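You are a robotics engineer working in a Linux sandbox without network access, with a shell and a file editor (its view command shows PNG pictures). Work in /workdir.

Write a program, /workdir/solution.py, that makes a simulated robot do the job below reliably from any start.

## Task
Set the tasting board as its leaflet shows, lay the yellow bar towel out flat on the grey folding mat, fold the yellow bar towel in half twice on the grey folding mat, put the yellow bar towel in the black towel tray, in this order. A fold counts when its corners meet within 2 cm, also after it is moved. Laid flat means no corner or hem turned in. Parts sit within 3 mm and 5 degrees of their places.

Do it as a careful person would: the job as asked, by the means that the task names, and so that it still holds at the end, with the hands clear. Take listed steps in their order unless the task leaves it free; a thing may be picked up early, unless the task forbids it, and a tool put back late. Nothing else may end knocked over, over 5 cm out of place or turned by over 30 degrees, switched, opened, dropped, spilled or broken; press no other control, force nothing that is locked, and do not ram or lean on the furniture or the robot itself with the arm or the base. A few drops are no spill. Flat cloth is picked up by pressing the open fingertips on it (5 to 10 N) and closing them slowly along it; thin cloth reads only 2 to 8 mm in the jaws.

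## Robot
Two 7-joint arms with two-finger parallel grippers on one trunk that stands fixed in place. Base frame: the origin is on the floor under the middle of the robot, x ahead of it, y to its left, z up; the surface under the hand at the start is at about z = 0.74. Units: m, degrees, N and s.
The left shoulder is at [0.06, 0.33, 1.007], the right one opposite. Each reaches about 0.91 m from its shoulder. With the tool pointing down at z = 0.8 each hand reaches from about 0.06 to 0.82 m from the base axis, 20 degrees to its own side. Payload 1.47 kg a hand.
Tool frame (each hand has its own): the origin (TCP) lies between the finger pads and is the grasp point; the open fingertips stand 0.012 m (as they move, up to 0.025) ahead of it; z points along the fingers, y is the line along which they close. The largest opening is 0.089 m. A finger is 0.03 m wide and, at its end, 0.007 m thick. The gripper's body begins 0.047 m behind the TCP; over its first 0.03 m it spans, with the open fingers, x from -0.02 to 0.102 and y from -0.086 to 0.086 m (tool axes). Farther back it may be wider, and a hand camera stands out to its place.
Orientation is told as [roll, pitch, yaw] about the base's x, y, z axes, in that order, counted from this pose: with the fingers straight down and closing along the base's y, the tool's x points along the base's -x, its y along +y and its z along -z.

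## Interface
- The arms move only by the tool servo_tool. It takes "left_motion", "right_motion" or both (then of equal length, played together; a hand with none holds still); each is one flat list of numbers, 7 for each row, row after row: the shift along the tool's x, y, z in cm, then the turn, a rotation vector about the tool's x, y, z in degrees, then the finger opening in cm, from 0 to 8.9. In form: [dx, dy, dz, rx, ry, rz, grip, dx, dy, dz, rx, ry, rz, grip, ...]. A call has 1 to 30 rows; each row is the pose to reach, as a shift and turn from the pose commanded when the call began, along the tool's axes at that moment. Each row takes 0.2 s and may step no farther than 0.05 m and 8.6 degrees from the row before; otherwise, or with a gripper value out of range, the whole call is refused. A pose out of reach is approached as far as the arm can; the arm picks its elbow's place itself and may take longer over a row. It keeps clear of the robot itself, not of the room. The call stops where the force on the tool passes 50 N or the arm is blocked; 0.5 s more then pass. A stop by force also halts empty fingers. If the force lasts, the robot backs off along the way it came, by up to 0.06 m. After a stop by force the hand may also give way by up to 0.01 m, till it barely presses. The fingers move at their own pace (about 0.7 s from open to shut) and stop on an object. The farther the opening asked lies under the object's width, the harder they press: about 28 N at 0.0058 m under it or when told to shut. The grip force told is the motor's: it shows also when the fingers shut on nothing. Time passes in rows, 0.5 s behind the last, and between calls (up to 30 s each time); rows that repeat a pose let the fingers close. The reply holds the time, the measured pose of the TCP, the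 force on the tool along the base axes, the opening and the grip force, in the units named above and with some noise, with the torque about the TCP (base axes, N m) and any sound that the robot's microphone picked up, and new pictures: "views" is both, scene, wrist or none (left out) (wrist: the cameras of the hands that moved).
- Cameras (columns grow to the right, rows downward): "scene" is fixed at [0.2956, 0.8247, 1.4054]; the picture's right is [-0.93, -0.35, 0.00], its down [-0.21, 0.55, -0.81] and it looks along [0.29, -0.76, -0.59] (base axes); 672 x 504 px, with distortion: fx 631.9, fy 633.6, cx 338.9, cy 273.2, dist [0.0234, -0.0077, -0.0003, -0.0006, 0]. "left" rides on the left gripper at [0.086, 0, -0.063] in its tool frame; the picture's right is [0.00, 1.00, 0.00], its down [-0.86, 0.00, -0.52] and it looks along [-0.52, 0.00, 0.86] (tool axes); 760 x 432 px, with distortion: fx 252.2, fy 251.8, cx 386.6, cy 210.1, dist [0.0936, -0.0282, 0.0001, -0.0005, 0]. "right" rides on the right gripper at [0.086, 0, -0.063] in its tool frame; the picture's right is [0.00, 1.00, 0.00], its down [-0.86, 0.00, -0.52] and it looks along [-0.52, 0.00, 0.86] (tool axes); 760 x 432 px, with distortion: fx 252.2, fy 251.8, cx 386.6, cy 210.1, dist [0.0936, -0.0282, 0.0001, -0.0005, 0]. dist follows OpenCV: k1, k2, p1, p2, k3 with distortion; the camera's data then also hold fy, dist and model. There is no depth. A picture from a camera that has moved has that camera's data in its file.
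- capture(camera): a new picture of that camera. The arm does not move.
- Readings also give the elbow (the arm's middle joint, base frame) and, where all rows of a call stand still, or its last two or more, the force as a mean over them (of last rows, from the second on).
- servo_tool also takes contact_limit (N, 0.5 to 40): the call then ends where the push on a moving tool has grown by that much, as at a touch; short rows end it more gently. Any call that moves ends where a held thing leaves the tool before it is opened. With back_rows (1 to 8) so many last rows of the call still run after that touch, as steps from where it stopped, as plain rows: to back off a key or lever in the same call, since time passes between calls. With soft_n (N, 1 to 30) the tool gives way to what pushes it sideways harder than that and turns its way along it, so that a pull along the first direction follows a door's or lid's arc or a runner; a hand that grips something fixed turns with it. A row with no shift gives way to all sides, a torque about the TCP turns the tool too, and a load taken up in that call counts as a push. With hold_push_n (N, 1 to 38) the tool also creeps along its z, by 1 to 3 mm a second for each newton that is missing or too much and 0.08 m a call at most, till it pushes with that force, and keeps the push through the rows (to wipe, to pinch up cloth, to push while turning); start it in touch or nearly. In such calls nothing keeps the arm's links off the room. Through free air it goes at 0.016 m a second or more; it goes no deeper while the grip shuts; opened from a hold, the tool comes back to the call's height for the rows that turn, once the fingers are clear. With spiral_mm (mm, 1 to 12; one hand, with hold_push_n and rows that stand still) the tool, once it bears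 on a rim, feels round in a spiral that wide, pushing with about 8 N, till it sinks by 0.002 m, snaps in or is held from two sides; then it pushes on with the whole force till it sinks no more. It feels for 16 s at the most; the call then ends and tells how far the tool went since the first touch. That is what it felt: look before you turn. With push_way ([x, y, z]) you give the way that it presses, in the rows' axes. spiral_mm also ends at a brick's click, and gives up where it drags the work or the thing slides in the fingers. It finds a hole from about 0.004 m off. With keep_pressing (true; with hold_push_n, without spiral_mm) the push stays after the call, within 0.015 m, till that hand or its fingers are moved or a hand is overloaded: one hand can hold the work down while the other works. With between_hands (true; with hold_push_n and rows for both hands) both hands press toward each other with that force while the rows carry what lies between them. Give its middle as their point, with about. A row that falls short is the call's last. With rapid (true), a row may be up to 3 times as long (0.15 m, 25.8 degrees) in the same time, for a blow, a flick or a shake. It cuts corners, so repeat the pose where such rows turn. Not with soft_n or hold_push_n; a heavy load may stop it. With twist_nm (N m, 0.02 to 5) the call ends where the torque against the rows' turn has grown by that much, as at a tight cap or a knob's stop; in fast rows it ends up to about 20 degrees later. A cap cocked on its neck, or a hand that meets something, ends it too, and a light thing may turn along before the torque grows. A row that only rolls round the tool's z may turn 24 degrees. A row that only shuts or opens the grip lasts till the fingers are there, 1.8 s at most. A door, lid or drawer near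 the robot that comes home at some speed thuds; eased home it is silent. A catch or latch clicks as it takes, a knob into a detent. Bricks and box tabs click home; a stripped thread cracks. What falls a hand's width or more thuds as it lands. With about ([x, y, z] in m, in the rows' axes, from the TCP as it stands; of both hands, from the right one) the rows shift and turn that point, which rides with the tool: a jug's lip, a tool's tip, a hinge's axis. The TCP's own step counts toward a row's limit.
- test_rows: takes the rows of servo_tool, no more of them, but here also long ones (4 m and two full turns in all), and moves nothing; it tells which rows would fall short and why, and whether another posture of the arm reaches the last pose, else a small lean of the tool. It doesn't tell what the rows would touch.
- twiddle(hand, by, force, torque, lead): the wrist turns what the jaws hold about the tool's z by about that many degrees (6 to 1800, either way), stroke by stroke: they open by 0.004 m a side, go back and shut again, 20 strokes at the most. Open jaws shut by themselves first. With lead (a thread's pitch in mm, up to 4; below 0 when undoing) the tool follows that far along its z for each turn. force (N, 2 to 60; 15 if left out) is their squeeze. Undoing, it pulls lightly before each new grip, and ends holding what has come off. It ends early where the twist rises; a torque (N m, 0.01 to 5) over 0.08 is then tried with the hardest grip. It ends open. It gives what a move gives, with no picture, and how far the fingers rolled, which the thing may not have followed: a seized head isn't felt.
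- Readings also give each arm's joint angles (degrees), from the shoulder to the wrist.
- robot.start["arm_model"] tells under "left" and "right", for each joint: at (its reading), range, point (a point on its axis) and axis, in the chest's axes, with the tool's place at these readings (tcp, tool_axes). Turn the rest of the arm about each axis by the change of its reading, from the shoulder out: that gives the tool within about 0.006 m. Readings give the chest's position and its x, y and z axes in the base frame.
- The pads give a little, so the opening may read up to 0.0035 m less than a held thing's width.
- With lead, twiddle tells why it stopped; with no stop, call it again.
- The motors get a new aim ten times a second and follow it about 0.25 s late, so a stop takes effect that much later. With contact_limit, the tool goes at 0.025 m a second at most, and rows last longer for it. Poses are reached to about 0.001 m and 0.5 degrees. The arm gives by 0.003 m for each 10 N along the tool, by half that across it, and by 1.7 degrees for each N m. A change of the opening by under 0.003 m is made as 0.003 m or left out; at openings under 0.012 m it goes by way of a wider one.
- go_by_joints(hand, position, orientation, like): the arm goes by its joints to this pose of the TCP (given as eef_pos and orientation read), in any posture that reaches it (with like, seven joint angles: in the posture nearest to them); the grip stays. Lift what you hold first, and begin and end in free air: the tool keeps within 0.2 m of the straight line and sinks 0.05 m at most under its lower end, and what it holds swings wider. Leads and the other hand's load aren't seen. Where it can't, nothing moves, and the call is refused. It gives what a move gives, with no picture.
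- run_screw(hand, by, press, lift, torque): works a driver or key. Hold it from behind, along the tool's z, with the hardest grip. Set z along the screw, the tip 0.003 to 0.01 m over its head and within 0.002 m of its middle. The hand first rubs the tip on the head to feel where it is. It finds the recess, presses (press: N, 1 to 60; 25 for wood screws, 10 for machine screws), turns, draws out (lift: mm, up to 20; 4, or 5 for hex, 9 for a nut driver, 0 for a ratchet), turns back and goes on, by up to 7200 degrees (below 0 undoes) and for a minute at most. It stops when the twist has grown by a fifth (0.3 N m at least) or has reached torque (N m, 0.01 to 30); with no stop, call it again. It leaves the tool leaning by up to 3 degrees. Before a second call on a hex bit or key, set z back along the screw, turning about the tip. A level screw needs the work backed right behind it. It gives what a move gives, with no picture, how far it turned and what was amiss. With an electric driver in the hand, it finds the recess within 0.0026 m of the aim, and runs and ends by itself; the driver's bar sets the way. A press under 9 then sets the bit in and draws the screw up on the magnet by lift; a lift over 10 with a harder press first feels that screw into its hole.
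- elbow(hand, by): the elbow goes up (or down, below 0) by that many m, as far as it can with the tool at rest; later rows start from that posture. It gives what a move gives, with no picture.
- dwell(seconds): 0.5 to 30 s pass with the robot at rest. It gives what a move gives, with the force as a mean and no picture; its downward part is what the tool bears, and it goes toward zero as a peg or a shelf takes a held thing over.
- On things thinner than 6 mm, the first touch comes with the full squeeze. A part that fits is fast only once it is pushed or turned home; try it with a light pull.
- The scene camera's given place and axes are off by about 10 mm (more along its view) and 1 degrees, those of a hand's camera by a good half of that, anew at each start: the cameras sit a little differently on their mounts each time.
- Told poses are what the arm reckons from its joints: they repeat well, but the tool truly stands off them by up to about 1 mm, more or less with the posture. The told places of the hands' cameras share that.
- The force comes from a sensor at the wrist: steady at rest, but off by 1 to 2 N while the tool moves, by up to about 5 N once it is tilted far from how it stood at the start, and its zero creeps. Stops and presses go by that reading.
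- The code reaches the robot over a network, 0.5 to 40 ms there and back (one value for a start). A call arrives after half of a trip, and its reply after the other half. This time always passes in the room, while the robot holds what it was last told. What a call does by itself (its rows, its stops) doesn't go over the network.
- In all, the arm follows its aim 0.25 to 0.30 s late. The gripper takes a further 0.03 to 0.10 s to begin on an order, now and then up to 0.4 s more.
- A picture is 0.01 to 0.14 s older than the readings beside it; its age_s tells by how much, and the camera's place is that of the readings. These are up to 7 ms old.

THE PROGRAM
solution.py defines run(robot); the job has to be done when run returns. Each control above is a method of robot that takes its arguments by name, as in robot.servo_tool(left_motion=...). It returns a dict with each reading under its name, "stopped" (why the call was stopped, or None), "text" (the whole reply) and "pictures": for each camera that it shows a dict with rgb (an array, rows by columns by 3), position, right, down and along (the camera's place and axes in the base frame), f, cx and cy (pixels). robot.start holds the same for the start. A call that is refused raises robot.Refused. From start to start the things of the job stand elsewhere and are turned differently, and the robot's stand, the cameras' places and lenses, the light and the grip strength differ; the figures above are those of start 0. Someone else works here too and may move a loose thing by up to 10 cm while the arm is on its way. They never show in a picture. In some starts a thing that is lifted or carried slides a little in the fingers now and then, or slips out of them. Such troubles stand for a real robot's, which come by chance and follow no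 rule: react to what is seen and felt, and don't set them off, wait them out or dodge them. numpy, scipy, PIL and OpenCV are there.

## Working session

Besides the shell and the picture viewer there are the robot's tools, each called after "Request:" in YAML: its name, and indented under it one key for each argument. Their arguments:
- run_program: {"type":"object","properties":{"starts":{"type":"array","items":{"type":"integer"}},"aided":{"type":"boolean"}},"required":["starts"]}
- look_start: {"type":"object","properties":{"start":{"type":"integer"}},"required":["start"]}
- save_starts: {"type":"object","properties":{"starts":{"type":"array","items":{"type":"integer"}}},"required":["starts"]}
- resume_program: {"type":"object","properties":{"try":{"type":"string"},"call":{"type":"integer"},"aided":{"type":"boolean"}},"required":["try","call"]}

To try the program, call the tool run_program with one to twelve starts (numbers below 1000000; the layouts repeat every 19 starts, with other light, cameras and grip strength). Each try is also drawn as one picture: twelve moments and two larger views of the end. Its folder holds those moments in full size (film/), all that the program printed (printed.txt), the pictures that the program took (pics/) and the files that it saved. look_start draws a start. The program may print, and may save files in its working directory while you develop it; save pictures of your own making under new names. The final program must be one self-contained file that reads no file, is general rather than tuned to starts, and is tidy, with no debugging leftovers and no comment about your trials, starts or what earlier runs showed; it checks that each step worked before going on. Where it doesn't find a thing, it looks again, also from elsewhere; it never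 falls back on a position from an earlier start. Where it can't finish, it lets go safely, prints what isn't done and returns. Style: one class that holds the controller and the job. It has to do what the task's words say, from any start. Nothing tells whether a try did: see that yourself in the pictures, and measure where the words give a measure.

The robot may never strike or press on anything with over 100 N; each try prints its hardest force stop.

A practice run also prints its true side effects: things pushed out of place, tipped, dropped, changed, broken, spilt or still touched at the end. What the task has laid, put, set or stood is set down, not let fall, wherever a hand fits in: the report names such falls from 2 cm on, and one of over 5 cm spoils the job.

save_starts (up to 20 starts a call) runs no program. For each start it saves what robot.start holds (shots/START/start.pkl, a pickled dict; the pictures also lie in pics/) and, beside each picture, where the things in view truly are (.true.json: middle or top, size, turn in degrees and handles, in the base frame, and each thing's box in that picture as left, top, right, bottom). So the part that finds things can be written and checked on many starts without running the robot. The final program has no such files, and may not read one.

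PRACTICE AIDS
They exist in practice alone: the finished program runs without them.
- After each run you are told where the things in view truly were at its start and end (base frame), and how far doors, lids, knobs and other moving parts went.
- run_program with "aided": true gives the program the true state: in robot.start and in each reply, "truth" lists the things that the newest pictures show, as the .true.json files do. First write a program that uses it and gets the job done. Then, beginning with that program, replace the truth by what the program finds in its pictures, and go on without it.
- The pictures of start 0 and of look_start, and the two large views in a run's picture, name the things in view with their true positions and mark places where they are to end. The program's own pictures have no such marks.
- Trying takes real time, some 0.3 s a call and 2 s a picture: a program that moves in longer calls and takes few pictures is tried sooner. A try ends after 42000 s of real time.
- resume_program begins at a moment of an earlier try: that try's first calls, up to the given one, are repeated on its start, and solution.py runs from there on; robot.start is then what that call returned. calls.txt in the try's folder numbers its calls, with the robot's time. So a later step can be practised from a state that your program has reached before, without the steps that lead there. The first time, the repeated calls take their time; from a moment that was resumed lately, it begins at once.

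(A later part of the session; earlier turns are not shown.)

```bash
cd /workdir && cat src/50_cloth.py src/60_towel.py
```

```text
    # ------------------------------------------------------------------ seeing the towel

    def chart(self, view, height=0.003):
        """The towel as a view shows it, seen from above: maps of cloth, stripe and what is shown, and its outline."""
        def blur(image, size):
            return cv2.GaussianBlur(image.astype(np.float32), (0, 0), size / CELL)

        things = self.others() + [({'solids': [block(0.13, 0.055, 0, 0.024)]}, self.board)]
        shown = self.level(view, view['free'] & ~self.shadow(view, things, 0), TOWEL_AREA, height, CELL) > 0.99
        red, green, blue = cv2.split(self.level(view, view['image'], TOWEL_AREA, height, CELL))
        tint = blur((1.8 * green - 0.8 * red - blue) / (red + green + 20), 0.001) * (red > 0.9 * green) * shown
        yellow = ramp(tint / np.maximum(ndimage.maximum_filter(blur(tint, 0.003), 21), 0.11), 0.25, 0.75)
        core = ndimage.binary_opening(yellow > 0.9, iterations=2)
        near = blur(core, 0.008)
        light = np.minimum(*(colour * near / (blur(colour * core, 0.008) + 1e-3) for colour in (red, green)))
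        stripe = ramp(light, 0.8, 0.96) * (1 - yellow) * (near > 0.03) * shown
        labels, count = ndimage.label(ndimage.binary_closing(yellow + stripe > 0.5, iterations=2))
        inside = ndimage.binary_erosion(labels, iterations=3) & (stripe > 0.8)
        sizes = np.minimum(*(ndimage.sum(part, labels, range(1, count + 1)) * CELL ** 2 for part in (core, 6 * inside)))
        if not count or sizes.max() < 0.002:
            return None
        cloth = ndimage.binary_fill_holes(labels == sizes.argmax() + 1)
        rim, clear = cloth & ~ndimage.binary_erosion(cloth), ndimage.binary_erosion(shown, iterations=2)
        return {'cloth': cloth, 'stripe': np.float32(stripe * cloth), 'area': cloth.sum() * CELL ** 2,
                'rim': self.places(rim), 'free rim': self.places(rim & clear), 'middle': self.places(cloth).mean(0),
                'whole': clear[rim].mean() > 0.97}

    @staticmethod
    def places(mask):
        return np.argwhere(mask) * CELL + np.array(TOWEL_AREA)[:, 0]

    def read(self, chart, layer, points):
        return self.sample(chart[layer], ((points - np.array(TOWEL_AREA)[:, 0]) / CELL)[..., ::-1])

    def corners(self, chart):
        """The towel's own corners that lie open, told from folds by how the stripes end; the surest first.

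        Each has its tip, the headings of its long and short hem, and a score.
        """
        def mean(layer, start, end, offsets):
            return np.max([self.read(chart, layer, ends[:, None] + np.linspace((start, v), (end, v), 7) @ axes).mean(1)
                           for v in offsets], 0)

        stripe = cv2.GaussianBlur(chart['stripe'], (0, 0), 1.5)
        slope = (cv2.Sobel(stripe, -1, 0, 1) + 1j * cv2.Sobel(stripe, -1, 1, 0)) ** 2
        grain = np.degrees(np.angle(-ndimage.gaussian_filter(slope, 4)))[stripe > 0.7] / 2
        longs = np.tile(np.r_[grain, grain + 180], 2)
        shorts = longs + np.repeat((90, -90), len(longs) // 2)
        axes = np.stack([unit(longs).T, unit(shorts).T], 1)
        ends = np.tile(self.places(stripe > 0.7), (4, 1)) - 0.022 * axes[:, 0]
        if not len(ends):
            return []
        scores = np.prod([ramp(mean(layer, *lines), wrong, right) for layer, wrong, right, *lines in CORNER], 0)
        beyond = mean('cloth', -0.016, -0.008, [0, 0.02]), mean('cloth', 0.005, 0.05, [-0.032])
        scores *= 1 - 0.7 * abs(beyond[0] - beyond[1])
        corners = []
        while scores.max() > 0.2:
            i = scores.argmax()
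            near = norm(ends - ends[i], axis=1) < 0.03
            tip = ends[near & (scores > 0.8 * scores[i]) & ((axes * axes[i]).sum((1, 2)) > 1.8)].mean(0) - 0.0145 * axes[i, 1]
            on_top = min(beyond[0][i], beyond[1][i]) > 0.5
            corners.append({'tip': tip if on_top else self.tip(chart, tip, (longs[i] + shorts[i]) / 2, 0.025),
                            'long': longs[i], 'short': shorts[i], 'score': scores[i], 'on top': on_top})
            scores[near] = 0
        return corners

    @staticmethod
    def tip(chart, near, inward, radius):
        """The point of the outline near a place that stands out farthest against a heading."""
        rim = chart['rim'][norm(chart['rim'] - near, axis=1) < radius]
        if not len(rim):
            return near
        depth = rim @ unit(inward)
        return rim[depth < depth.min() + 0.002].mean(0) - 0.002 * unit(inward)

    @staticmethod
    def edge(chart, near, inward):
        """Where the outline crosses a heading within 3 cm of a place."""
        depth, aside = ((chart['free rim'] - near) @ unit(way) for way in (inward, inward + 90))
        depth = depth[(abs(depth) < 0.03) & (abs(aside) < 0.015)]
        if len(depth) < 4:
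            raise Mishap('the towel is not where it was')
        return near + (np.median(depth) - CELL / 2) * unit(inward)

    def end(self, chart, corner, inset):
        """The point of the short edge at a corner that lies that far from the long hem."""
        along = 0.03 * unit(corner['long'])
        hem = self.edge(chart, corner['tip'] + along, corner['short'])
        return self.edge(chart, hem - along + inset * unit(corner['short']), corner['long'])

    def peak(self, chart, inward):
        """The outline's foremost point against a heading, as a corner, with how much blunter than square it is."""
        tip = self.tip(chart, chart['middle'], inward, 1)
        blunt = np.ptp(chart['rim'][(chart['rim'] - tip) @ unit(inward) < 0.01] @ unit(inward + 90)) / 2 - 0.01
        return {'tip': tip, 'long': inward + 45, 'short': inward - 45, 'blunt': blunt,
                'score': ramp(blunt, 0.06, 0), 'on top': False}

    def quad(self, chart):
        """The four corners of the outline: near left, far left, far right, near right."""
        turn = wrap(cv2.minAreaRect(chart['rim'].astype(np.float32))[2], 90)
        corners = [self.peak(chart, turn + inward) for inward in (-45, -135, 135, 45)]
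        for i, corner in enumerate(corners):
            sides = sorted((corners[k]['tip'] - corner['tip'] for k in (i - 1, i - 3)), key=norm)
            corner.update(short=heading(sides[0]), long=heading(sides[1]), score=max(corner['score'], 0.6))
        return corners

    def likely_corners(self, chart):
        """The corners that show as such, and the points of the outline, which may be corners that are rolled up."""
        if min(abs(self.misfit(chart, *sides)).max() for sides in ((BREADTH, LENGTH), (LENGTH, BREADTH))) < 0.05:
            return self.quad(chart)
        corners = [{**corner, 'score': corner['score'] ** (4 if corner['on top'] else 0.6)} for corner in self.corners(chart)]
        corners = [corner for corner in corners if corner['score'] > 0.66]
        for peak in sorted((self.peak(chart, inward) for inward in range(0, 360, 10)), key=lambda peak: peak['blunt']):
            if all(norm(peak['tip'] - corner['tip']) > 0.05 for corner in corners):
                known = any(norm(peak['tip'] - tip) < 0.045 for tip in self.laid_corners)
                peak['score'] *= 0.9 if known else 0.4
                corners += [peak, {**peak, 'long': peak['short'], 'short': peak['long']}]
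        return corners

    def misfit(self, chart, breadth, length):
        """How far the outline's sides and area are from those of a rectangle that lies across the robot's front."""
        tips = np.array([corner['tip'] for corner in self.quad(chart)])
        sides = norm(tips - np.roll(tips, -1, 0), axis=1)
        bulge = (chart['area'] - cv2.contourArea(tips.astype(np.float32))) / length
        return np.r_[sides - (breadth, length, breadth, length), bulge]

    def see_close(self, hand, height=0.003):
        """Chart what the hand's camera shows of the towel."""
        chart = self.chart(self.look(hand), height)
        if chart is None:
            raise Mishap('the towel is not where it was')
        return chart

    def look_down(self, hand, xy, height=1.1):
        """A view from above of a place, with the other hand out of the way."""
        offset = xy - (0.1, 0) - SHOULDER[hand]
        over = aim(SHOULDER[hand] + offset * min(1, 0.68 / norm(offset)), height, 180 * SIDE[hand], (25, 0))
        self.travel({**REST, hand: over}, grip=OPEN)
        return self.look(hand)

    def see_towel(self, near, height=0.003):
        """Chart the whole towel. It is looked for near a place first, then all over the table."""
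        for place in (near, *(self.mat[:2, 3] + shift for shift in ((0.2, 0), (0, 0), (0.15, -0.25), (0.15, 0.3)))):
            for _ in range(3):
                chart = self.chart(self.look_down(RIGHT if place[1] < 0.1 else LEFT, place), height)
                if chart is None:
                    break
                if chart['whole'] or norm(chart['middle'] - place) < 0.03:
                    return chart
                place = chart['middle']
        raise RuntimeError('cannot find the towel')

    def see_tray(self, views):
        pose = self.find_flat(views, TRAY, 0.3)
        self.tray = self.tray if pose is None else pose
        return pose is not None

    def calibrate_right(self):
        """Fit the right hand's camera to the board and the mat, as the left one has found them."""
        views = []
        for *shift, yaw, lean in ((0.1, 0.06, -90, 0), (0.08, -0.05, -180, 20), (0.12, 0.14, -180, 25), (0.1, -0.08, -270, 0)):
            self.travel({**REST, RIGHT: aim(self.mat[:2, 3] + shift, 1.07, yaw, (lean, 0))}, grip=OPEN)
            views.append(self.look(RIGHT))
        lines = [carry(pose, line) for shape, pose in ((BOARD, self.board), (MAT, self.mat)) for line in shape['lines']]
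        self.calibrate(views, {'solids': [], 'step': 0.006, 'lines': lines}, np.eye(4), np.zeros(6))

    # ------------------------------------------------------------------ handling cloth

    def holds(self, hand):
        return self.grip[hand] == 0 and self.width(hand) > 0.0008

    def clear_way(self, hand):
        self.travel({other: REST[other] for other in HANDS if other != hand})

    def hover(self, spots, width, clear=0.93):
        """Bring hands over their (place, yaw), at a height for a close look."""
        if not self.travel({hand: aim(xy, 0.86, yaw) for hand, (xy, yaw) in spots.items()}, clear, width):
            raise Mishap('a hand does not reach the towel')

    def touch_down(self, spots, width):
        """Set the fingertips of each hand on the cloth at its (place, yaw)."""
        def fingers(hand, up):
            return aim(spots[hand][0], TABLE + tip_length(width) + up, spots[hand][1])

        self.move({hand: [fingers(hand, 0.06), fingers(hand, 0.025)] for hand in spots}, grip=width)
        for hand in spots:
            if norm(self.pose(hand)[:2] - spots[hand][0]) > 0.005 or not self.feel(hand, fingers(hand, -0.01), 2):
                raise Mishap('a hand does not reach the towel')

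    def work_fingers(self, outward, widths, **options):
        """Take the fingers through some openings. Toward a hand's heading, only the finger on that side moves."""
        self.play({hand: [(self.shifted(hand, (0, 0) if way is None else (width - widths[0]) / 2 * unit(way)), width)
                          for width in widths] for hand, way in outward.items()}, **options)

    def gather(self, spots, span, force, outward=None):
        """Press the open fingertips on the cloth and close them slowly along it."""
        self.touch_down(spots, span)
        self.work_fingers(dict.fromkeys(spots, outward), (span, *np.linspace(span, 0.013, int(span / 0.007)), 0, 0, 0),
                          hold_push_n=force)
        self.move({hand: [self.shifted(hand, up=0.008)] for hand in spots}, rest=1)
        self.note('gather', [round(self.width(hand) * 1000, 1) for hand in spots])
        return min(map(self.width, spots))

    def pinch(self, hand, edge, inward, yaw, depth, force):
        """Pin the cloth with one fingertip, that deep inside an edge, and sweep the edge up to it with the other."""
        span = depth + 0.01
        return self.gather({hand: (edge + (depth - span / 2) * unit(inward), yaw)}, span, force, inward + 180)

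    def release(self, outward, span=0.05):
        """Open toward each hand's heading, so that the pinched cloth springs flat, and rise."""
        self.work_fingers(outward, (0, *np.linspace(0.013, span, 4), span, span))
        self.move({hand: [self.shifted(hand, up=0.08)] for hand in outward}, pace=0.02)

    def sweep(self, ways, **options):
        """Move hands that hold the towel. If one loses it they go on; False once neither has it."""
        for _ in range(3):
            if self.move(ways, **options) or not any(map(self.holds, ways)):
                break
            lead = next(iter(ways))
            last = np.argmin([norm(pose[:3] - self.told[lead][:3]) for pose in ways[lead]])
            ways = {hand: way[min(last + 1, len(way) - 1):] for hand, way in ways.items()}
        return any(map(self.holds, ways))

    def let_go(self):
        """Set down whatever the hands hold, and draw them back."""
        for hand in HANDS:
            if self.holds(hand) or (self.held and hand == LEFT):
                self.go(hand, aim(self.told[hand], max(min(self.told[hand][2], 0.87), 0.78), self.told[hand][3]), pace=0.02)
                self.feel(hand, aim(self.told[hand], 0.76, self.told[hand][3]), 2)
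                self.go(hand, grip=0.06, rest=4)
        self.held = None
        self.travel(REST)

    # ------------------------------------------------------------------ laying the towel out

    def board_end(self):
        """How far to the right the board reaches."""
        return carry(self.board, rectangle(0.1275, 0.0525, 0))[:, 1].min()

    def towel_place(self):
        """The middle of the open towel's place on the mat, clear of the board."""
        x, y = self.mat[:2, 3]
        return vec(x, np.clip(self.board_end() - 0.235, y - 0.038, y))

    def make_room(self):
        """Nudge the board to the left, by less than 5 cm, if it covers the towel's place on the mat."""
        shift = min(self.mat[1, 3] + 0.225 - self.board_end(), 0.044)
        if shift < 0.03:
            return
        way = 90 + wrap(heading(self.board[:2, 0]) - 90, 180)
        end = self.board[:2, 3] - 0.1275 * unit(way)

        def fingers(past, z):
            return aim(end + (past - 0.02) * unit(way), z, way, 20 * unit(way))

        self.travel({**REST, LEFT: fingers(-0.03, 0.88)}, grip=0.06)
        if self.fit_board([self.look(LEFT)], slide=4):
            end = self.board[:2, 3] - 0.1275 * unit(way)
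            self.go(LEFT, fingers(-0.015, TABLE + 0.0285), pace=0.02)
            self.feel(LEFT, fingers(shift, TABLE + 0.0285), 15)
            self.go(LEFT, fingers(-0.015, 0.79), fingers(-0.015, 0.9))
        self.set_board()

    def has_room(self, hand, xy, spare=0.0):
        """Whether the hand can pinch at this place, clear of the tray and the board."""
        gaps = [(abs(carry(np.linalg.inv(pose), (*xy, TABLE))[:2]) - half).max()
                for pose, half in ((self.tray, (0.12, 0.155)), (self.board, (0.14, 0.08)))]
        return min(gaps) > 0 and 0.17 < norm(xy - SHOULDER[hand]) < REACH + spare and xy[0] > self.mat[0, 3] - 0.19

    def pair_plan(self, pair):
        """How to lift the towel by two corners, and what that is worth.

        The plan names the hem between them, the hand that goes first, how far it draws the other corner
        into reach, the hand that still falls short if any, and each hand's first and last yaw.
        """
        line = pair[LEFT]['tip'] - pair[RIGHT]['tip']
        swing = wrap(90 - heading(line))
        arms = [np.linspace(SHOULDER[hand], pair[hand]['tip'], 20) for hand in HANDS]
        worth = pair[LEFT]['score'] * pair[RIGHT]['score'] * (1 - abs(swing) / 900) * (abs(swing) < 125)
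        worth *= ramp(norm(arms[0][:, None] - arms[1], axis=2).min(), 0.08, 0.14)
        for hem, length, gain in (('long', LENGTH, 3), ('short', BREADTH, 1.2)):
            if all(corner['score'] > 0.4 and abs(wrap(corner[hem] - heading(-SIDE[hand] * line))) < 20
                   for hand, corner in pair.items()):
                worth *= gain if abs(norm(line) - length) < 0.06 else 0.5
        worth *= 0.5 if norm(line) > LENGTH + 0.03 else 1
        hem = 'long' if norm(line) > 0.3 else 'short'
        first, second = sorted(HANDS, key=lambda hand: pair[hand]['tip'][0])
        draws = np.outer(np.arange(0, 0.09 if norm(line) > 0.25 else 0.01, 0.01), SIDE[first] * unit(heading(line)))
        far = norm(pair[second]['tip'] + draws - SHOULDER[second], axis=1)
        draw = draws[np.maximum(far, REACH - 0.004).argmin()]
        short = first if norm(pair[first]['tip'] - SHOULDER[first]) > REACH else second if far.min() > REACH else None
        yaws = {}
        for hand, corner in pair.items():
            easy = easy_yaw(hand, corner['tip'])
            bend = 90 * np.sign(wrap(corner[hem] - diagonal(corner)))
            turn = swing + wrap(-135 * SIDE[hand] - diagonal(corner) - bend - swing)
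            last = min(vec(225, 45)[:1 + (hem == 'long')] * SIDE[hand], key=lambda last: abs(last - turn - easy))
            yaws[hand] = last - turn, last
            worth *= (abs(last - turn - easy) < 160) * (0.93 if bend * SIDE[hand] > 0 else 1)
        return {'worth': worth * (0.8 if short else 1), 'pair': pair, 'hem': hem, 'order': (first, second),
                'draw': draw, 'short': short, 'yaws': yaws}

    def take_corner(self, hand, corner, yaw, slack=0.03):
        """Pinch a corner, after a close look that finds it within some slack of its place."""
        inward = diagonal(corner)
        for depth in (0.036, 0.042):
            self.hover({hand: (corner['tip'] + 0.012 * unit(inward), yaw)}, depth + 0.01, clear=0.93 * (depth < 0.04))
            chart = self.see_close(hand)
            tips = [self.tip(chart, corner['tip'], inward, slack + 0.02)]
            if corner['on top']:
                tips = [seen['tip'] for seen in self.corners(chart) if abs(wrap(seen['long'] - corner['long'])) < 30]
            tips = [tip for tip in tips if norm(tip - corner['tip']) < slack]
            self.note('corner', hand, corner['tip'], tips)
            if not tips:
                break
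            if self.pinch(hand, tips[0], inward, yaw, depth, 5) > 0.0016:
                return
            self.release({hand: inward + 180})
        raise Mishap('a corner of the towel is missed')

    def take_pair(self, plan):
        """Pinch a corner with each hand. The first one makes way for the second, or draws it into reach."""
        pair, (first, second) = plan['pair'], plan['order']
        line = pair[first]['tip'] - pair[second]['tip']
        away = unit(heading(line))
        self.clear_way(first)
        self.take_corner(first, pair[first], plan['yaws'][first][0])
        taken = self.shifted(first)
        if norm(line) < 0.25:
            self.go(first, aim(taken[:2] + 0.02 * away, 0.78, taken[3], -30 * away))
        else:
            self.go(first, self.shifted(first, plan['draw'], 0.015), pace=0.015)
        try:
            self.take_corner(second, {**pair[second], 'tip': pair[second]['tip'] + plan['draw']},
                             plan['yaws'][second][0], 0.03 + 0.7 * norm(plan['draw']))
        except Mishap:
            self.travel({second: REST[second]})
            self.go(first, taken, pace=0.015)
            self.release({first: diagonal(pair[first]) + 180})
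            raise

    def tauten(self, hang, gap):
        """Draw the hands apart till the hem between them pulls. Returns the gap at which it is just slack."""
        def pull():
            return (self.reading['right_force'][1] - self.reading['left_force'][1]) / 2

        slack = pull()
        while gap < LENGTH + 0.03 and all(map(self.holds, HANDS)) and pull() - slack < 0.7:
            gap += 0.006
            self.move({hand: [hang(hand, gap)] for hand in HANDS}, rest=2)
        self.note('taut', gap, pull() - slack)
        return gap - 0.002 - 0.002 * np.clip(pull() - slack, 0, 4)

    def spread(self, yaws, hem):
        """Lift the towel by what the hands hold till it hangs free, and draw it down flat toward the robot."""
        def station(hand, gap, share):
            """A hand's pose on the slope, from 1 at its top to 0 at its end."""
            x, y = self.towel_place()
            if hem == 'long':
                drop, lean, end = 0.255, 28, (x - 0.11, y)
            else:
                drop, lean, end = 0.38, 60, (max(0.28, x - 0.15), min(y + 0.05, -0.13))
            back, up, lean = (np.interp(share, (0, 0.1, 0.8, 0.95, 1), values) for values in (
                (0, 0.03, drop - 0.025, drop + 0.06, drop + 0.06), (0.008, 0.025, drop - 0.035, drop + 0.01, drop + 0.03),
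                (0, 0, 0.9 * lean, lean, lean)))
            inward = 12 * (hem == 'short') * min(1, 5 * up)
            return aim(vec(*end) + (back, SIDE[hand] * gap / 2), 0.766 + up, yaws[hand], (lean, -SIDE[hand] * inward))

        def lift(hand, share, rise):
            start, end = self.told[hand], station(hand, gap, 1)
            pose = start + (end - start) * (share, share, rise, share, rise, share)
            if len(yaws) == 2:
                line = self.told[LEFT][:2] - self.told[RIGHT][:2]
                turned = unit(heading(line) + share * wrap(90 - heading(line))) * (norm(line) + share * (gap - norm(line)))
                pose[:2] += SIDE[hand] / 2 * (turned - (1 - share) * line - share * vec(0, gap))
            return pose

        gap = 0.2 if hem == 'short' else min(norm(self.told[LEFT][:2] - self.told[RIGHT][:2]), 0.35)
        course = (0, 0.2), (0.15, 0.65), (0.4, 0.85), (0.7, 0.95), (1, 1)
        if not self.sweep({hand: [lift(hand, *knot) for knot in course] for hand in yaws}, pace=0.03, rest=4):
            return
        if all(map(self.holds, HANDS)):
            gap = self.tauten(lambda hand, gap: station(hand, gap, 1), gap)
            hem = 'long' if gap > 0.32 else 'short'
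        if self.sweep({hand: [station(hand, gap, share) for share in (1, 0.95, 0.8, 0.1, 0)] for hand in yaws}, pace=0.03):
            self.release({hand: 135 * SIDE[hand] for hand in yaws if self.holds(hand)})

    def inside(self, chart, hand):
        """The places well inside the outline that a hand can work at; any in its reach if none is clear of things."""
        depth = ndimage.distance_transform_edt(chart['cloth']) * CELL
        places = self.places(depth > min(0.035, 0.7 * depth.max()))[::10]
        places = places[norm(places - SHOULDER[hand], axis=1) < REACH]
        roomy = [self.has_room(hand, place) for place in places]
        return places[roomy] if any(roomy) else places

    def shove(self, chart, hand, tip):
        """Press the open fingertips on the towel, and slide it as it lies till a corner is in the hand's reach."""
        way = heading(SHOULDER[hand] - tip)
        shift = (norm(SHOULDER[hand] - tip) - REACH + 0.015) * unit(way)
        xy = min(self.inside(chart, hand), key=lambda place: norm(place - tip - 0.06 * unit(way)), default=None)
        if xy is None:
            return self.fetch(chart)
        spot = {hand: (xy, easy_yaw(hand, xy) + wrap(way - easy_yaw(hand, xy), 180))}
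        self.clear_way(hand)
        self.hover(spot, 0.06)
        self.touch_down(spot, 0.06)
        self.play(self.steps({hand: [self.told[hand], self.shifted(hand, shift)]}, pace=0.008), hold_push_n=6)
        self.go(hand, self.shifted(hand, up=0.08), pace=0.02)
        self.laid_corners = [corner + shift for corner in self.laid_corners]

    def fetch(self, chart):
        """Pick the towel up anywhere with one hand, and draw it out on the mat."""
        hand = LEFT if chart['middle'][1] > 0 else RIGHT
        places = self.inside(chart, hand)
        if not len(places):
            raise RuntimeError('the towel is out of reach')
        spot = {hand: (places[self.dice.integers(len(places))], 225 * SIDE[hand])}
        self.clear_way(hand)
        self.hover(spot, 0.05)
        self.gather(spot, 0.05, 6)
        self.spread({hand: 225 * SIDE[hand]}, 'short')

    def stroke(self, corner):
        """Stroke a curled corner outward with shut fingers, and press it down."""
        def fingers(depth, up):
            return aim(corner['tip'] + depth * unit(inward), TABLE + tip_length(0) + up, yaw)

        inward = diagonal(corner)
        hand = LEFT if corner['tip'][1] > self.mat[1, 3] else RIGHT
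        yaw = easy_yaw(hand, corner['tip']) + wrap(inward + 90 - easy_yaw(hand, corner['tip']), 180)
        self.travel({**REST, hand: fingers(0.045, 0.06)}, grip=0)
        self.go(hand, fingers(0.045, 0.006), pace=0.02)
        self.go(hand, fingers(0.002, 0.006), pace=0.006)
        self.feel(hand, fingers(0.002, -0.01), 5)
        self.go(hand, self.shifted(hand, up=0.06), pace=0.02)

    def lies_open(self, chart, slack):
        """Whether the whole towel lies along the mat and on it."""
        tips = np.array([(*corner['tip'], TABLE) for corner in self.quad(chart)])
        beyond = abs(carry(np.linalg.inv(self.mat), tips)[:, :2]) - (0.17, 0.245)
        return abs(self.misfit(chart, BREADTH, LENGTH)).max() < slack and beyond.max() < 0.012

    def open_further(self, chart, chance):
        """Take one step toward the open towel; chance is how much the choice of corners is left to the dice."""
        corners = self.likely_corners(chart)
        self.note('corners', [(c['tip'], round(float(c['score']), 2)) for c in corners[:6]])
        pairs = [dict(zip(HANDS, two)) for two in itertools.permutations(corners, 2)]
        plans = [self.pair_plan(pair) for pair in pairs
                 if all(self.has_room(hand, corner['tip'], 0.07) for hand, corner in pair.items())]
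        plan = max(plans, key=lambda plan: plan['worth'] * (1 - chance * self.dice.random()), default={'worth': 0})
        if plan['worth'] < 0.05:
            self.note('fetch')
            return self.fetch(chart)
        self.note('pair', {k: v for k, v in plan.items() if k != 'pair'}, [c['tip'] for c in plan['pair'].values()])
        if plan['short']:
            return self.shove(chart, plan['short'], plan['pair'][plan['short']]['tip'])
        self.take_pair(plan)
        self.spread({hand: plan['yaws'][hand][1] for hand in HANDS}, plan['hem'])
        self.laid_corners = [self.told[hand][:2] for hand in HANDS if plan['pair'][hand]['score'] > 0.6]

    def lay_out(self):
        """Lay the towel out flat on the mat and return its chart."""
        strokes = 0
        for turn in itertools.count():
            chart = self.see_towel(self.towel_place() + (0.12, 0.03))
            curled = [corner for corner in self.quad(chart) if corner['blunt'] > 0.0035]
            self.note('flat?', 'blunt', vec(*[c['blunt'] for c in self.quad(chart)]) * 1000, 'misfit', self.misfit(chart, BREADTH, LENGTH) * 1000)
            if self.lies_open(chart, 0.015) and not curled:
                return chart
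            if turn == 8:
                raise RuntimeError('the towel does not lie flat')
            try:
                if self.lies_open(chart, 0.035) and curled and strokes < 2:
                    strokes += 1
                    for corner in curled:
                        self.stroke(corner)
                else:
                    strokes = 0
                    self.open_further(chart, 0.8 * ramp(turn, 3, 8))
            except Mishap as error:
                self.note('mishap', error)
                self.let_go()
```

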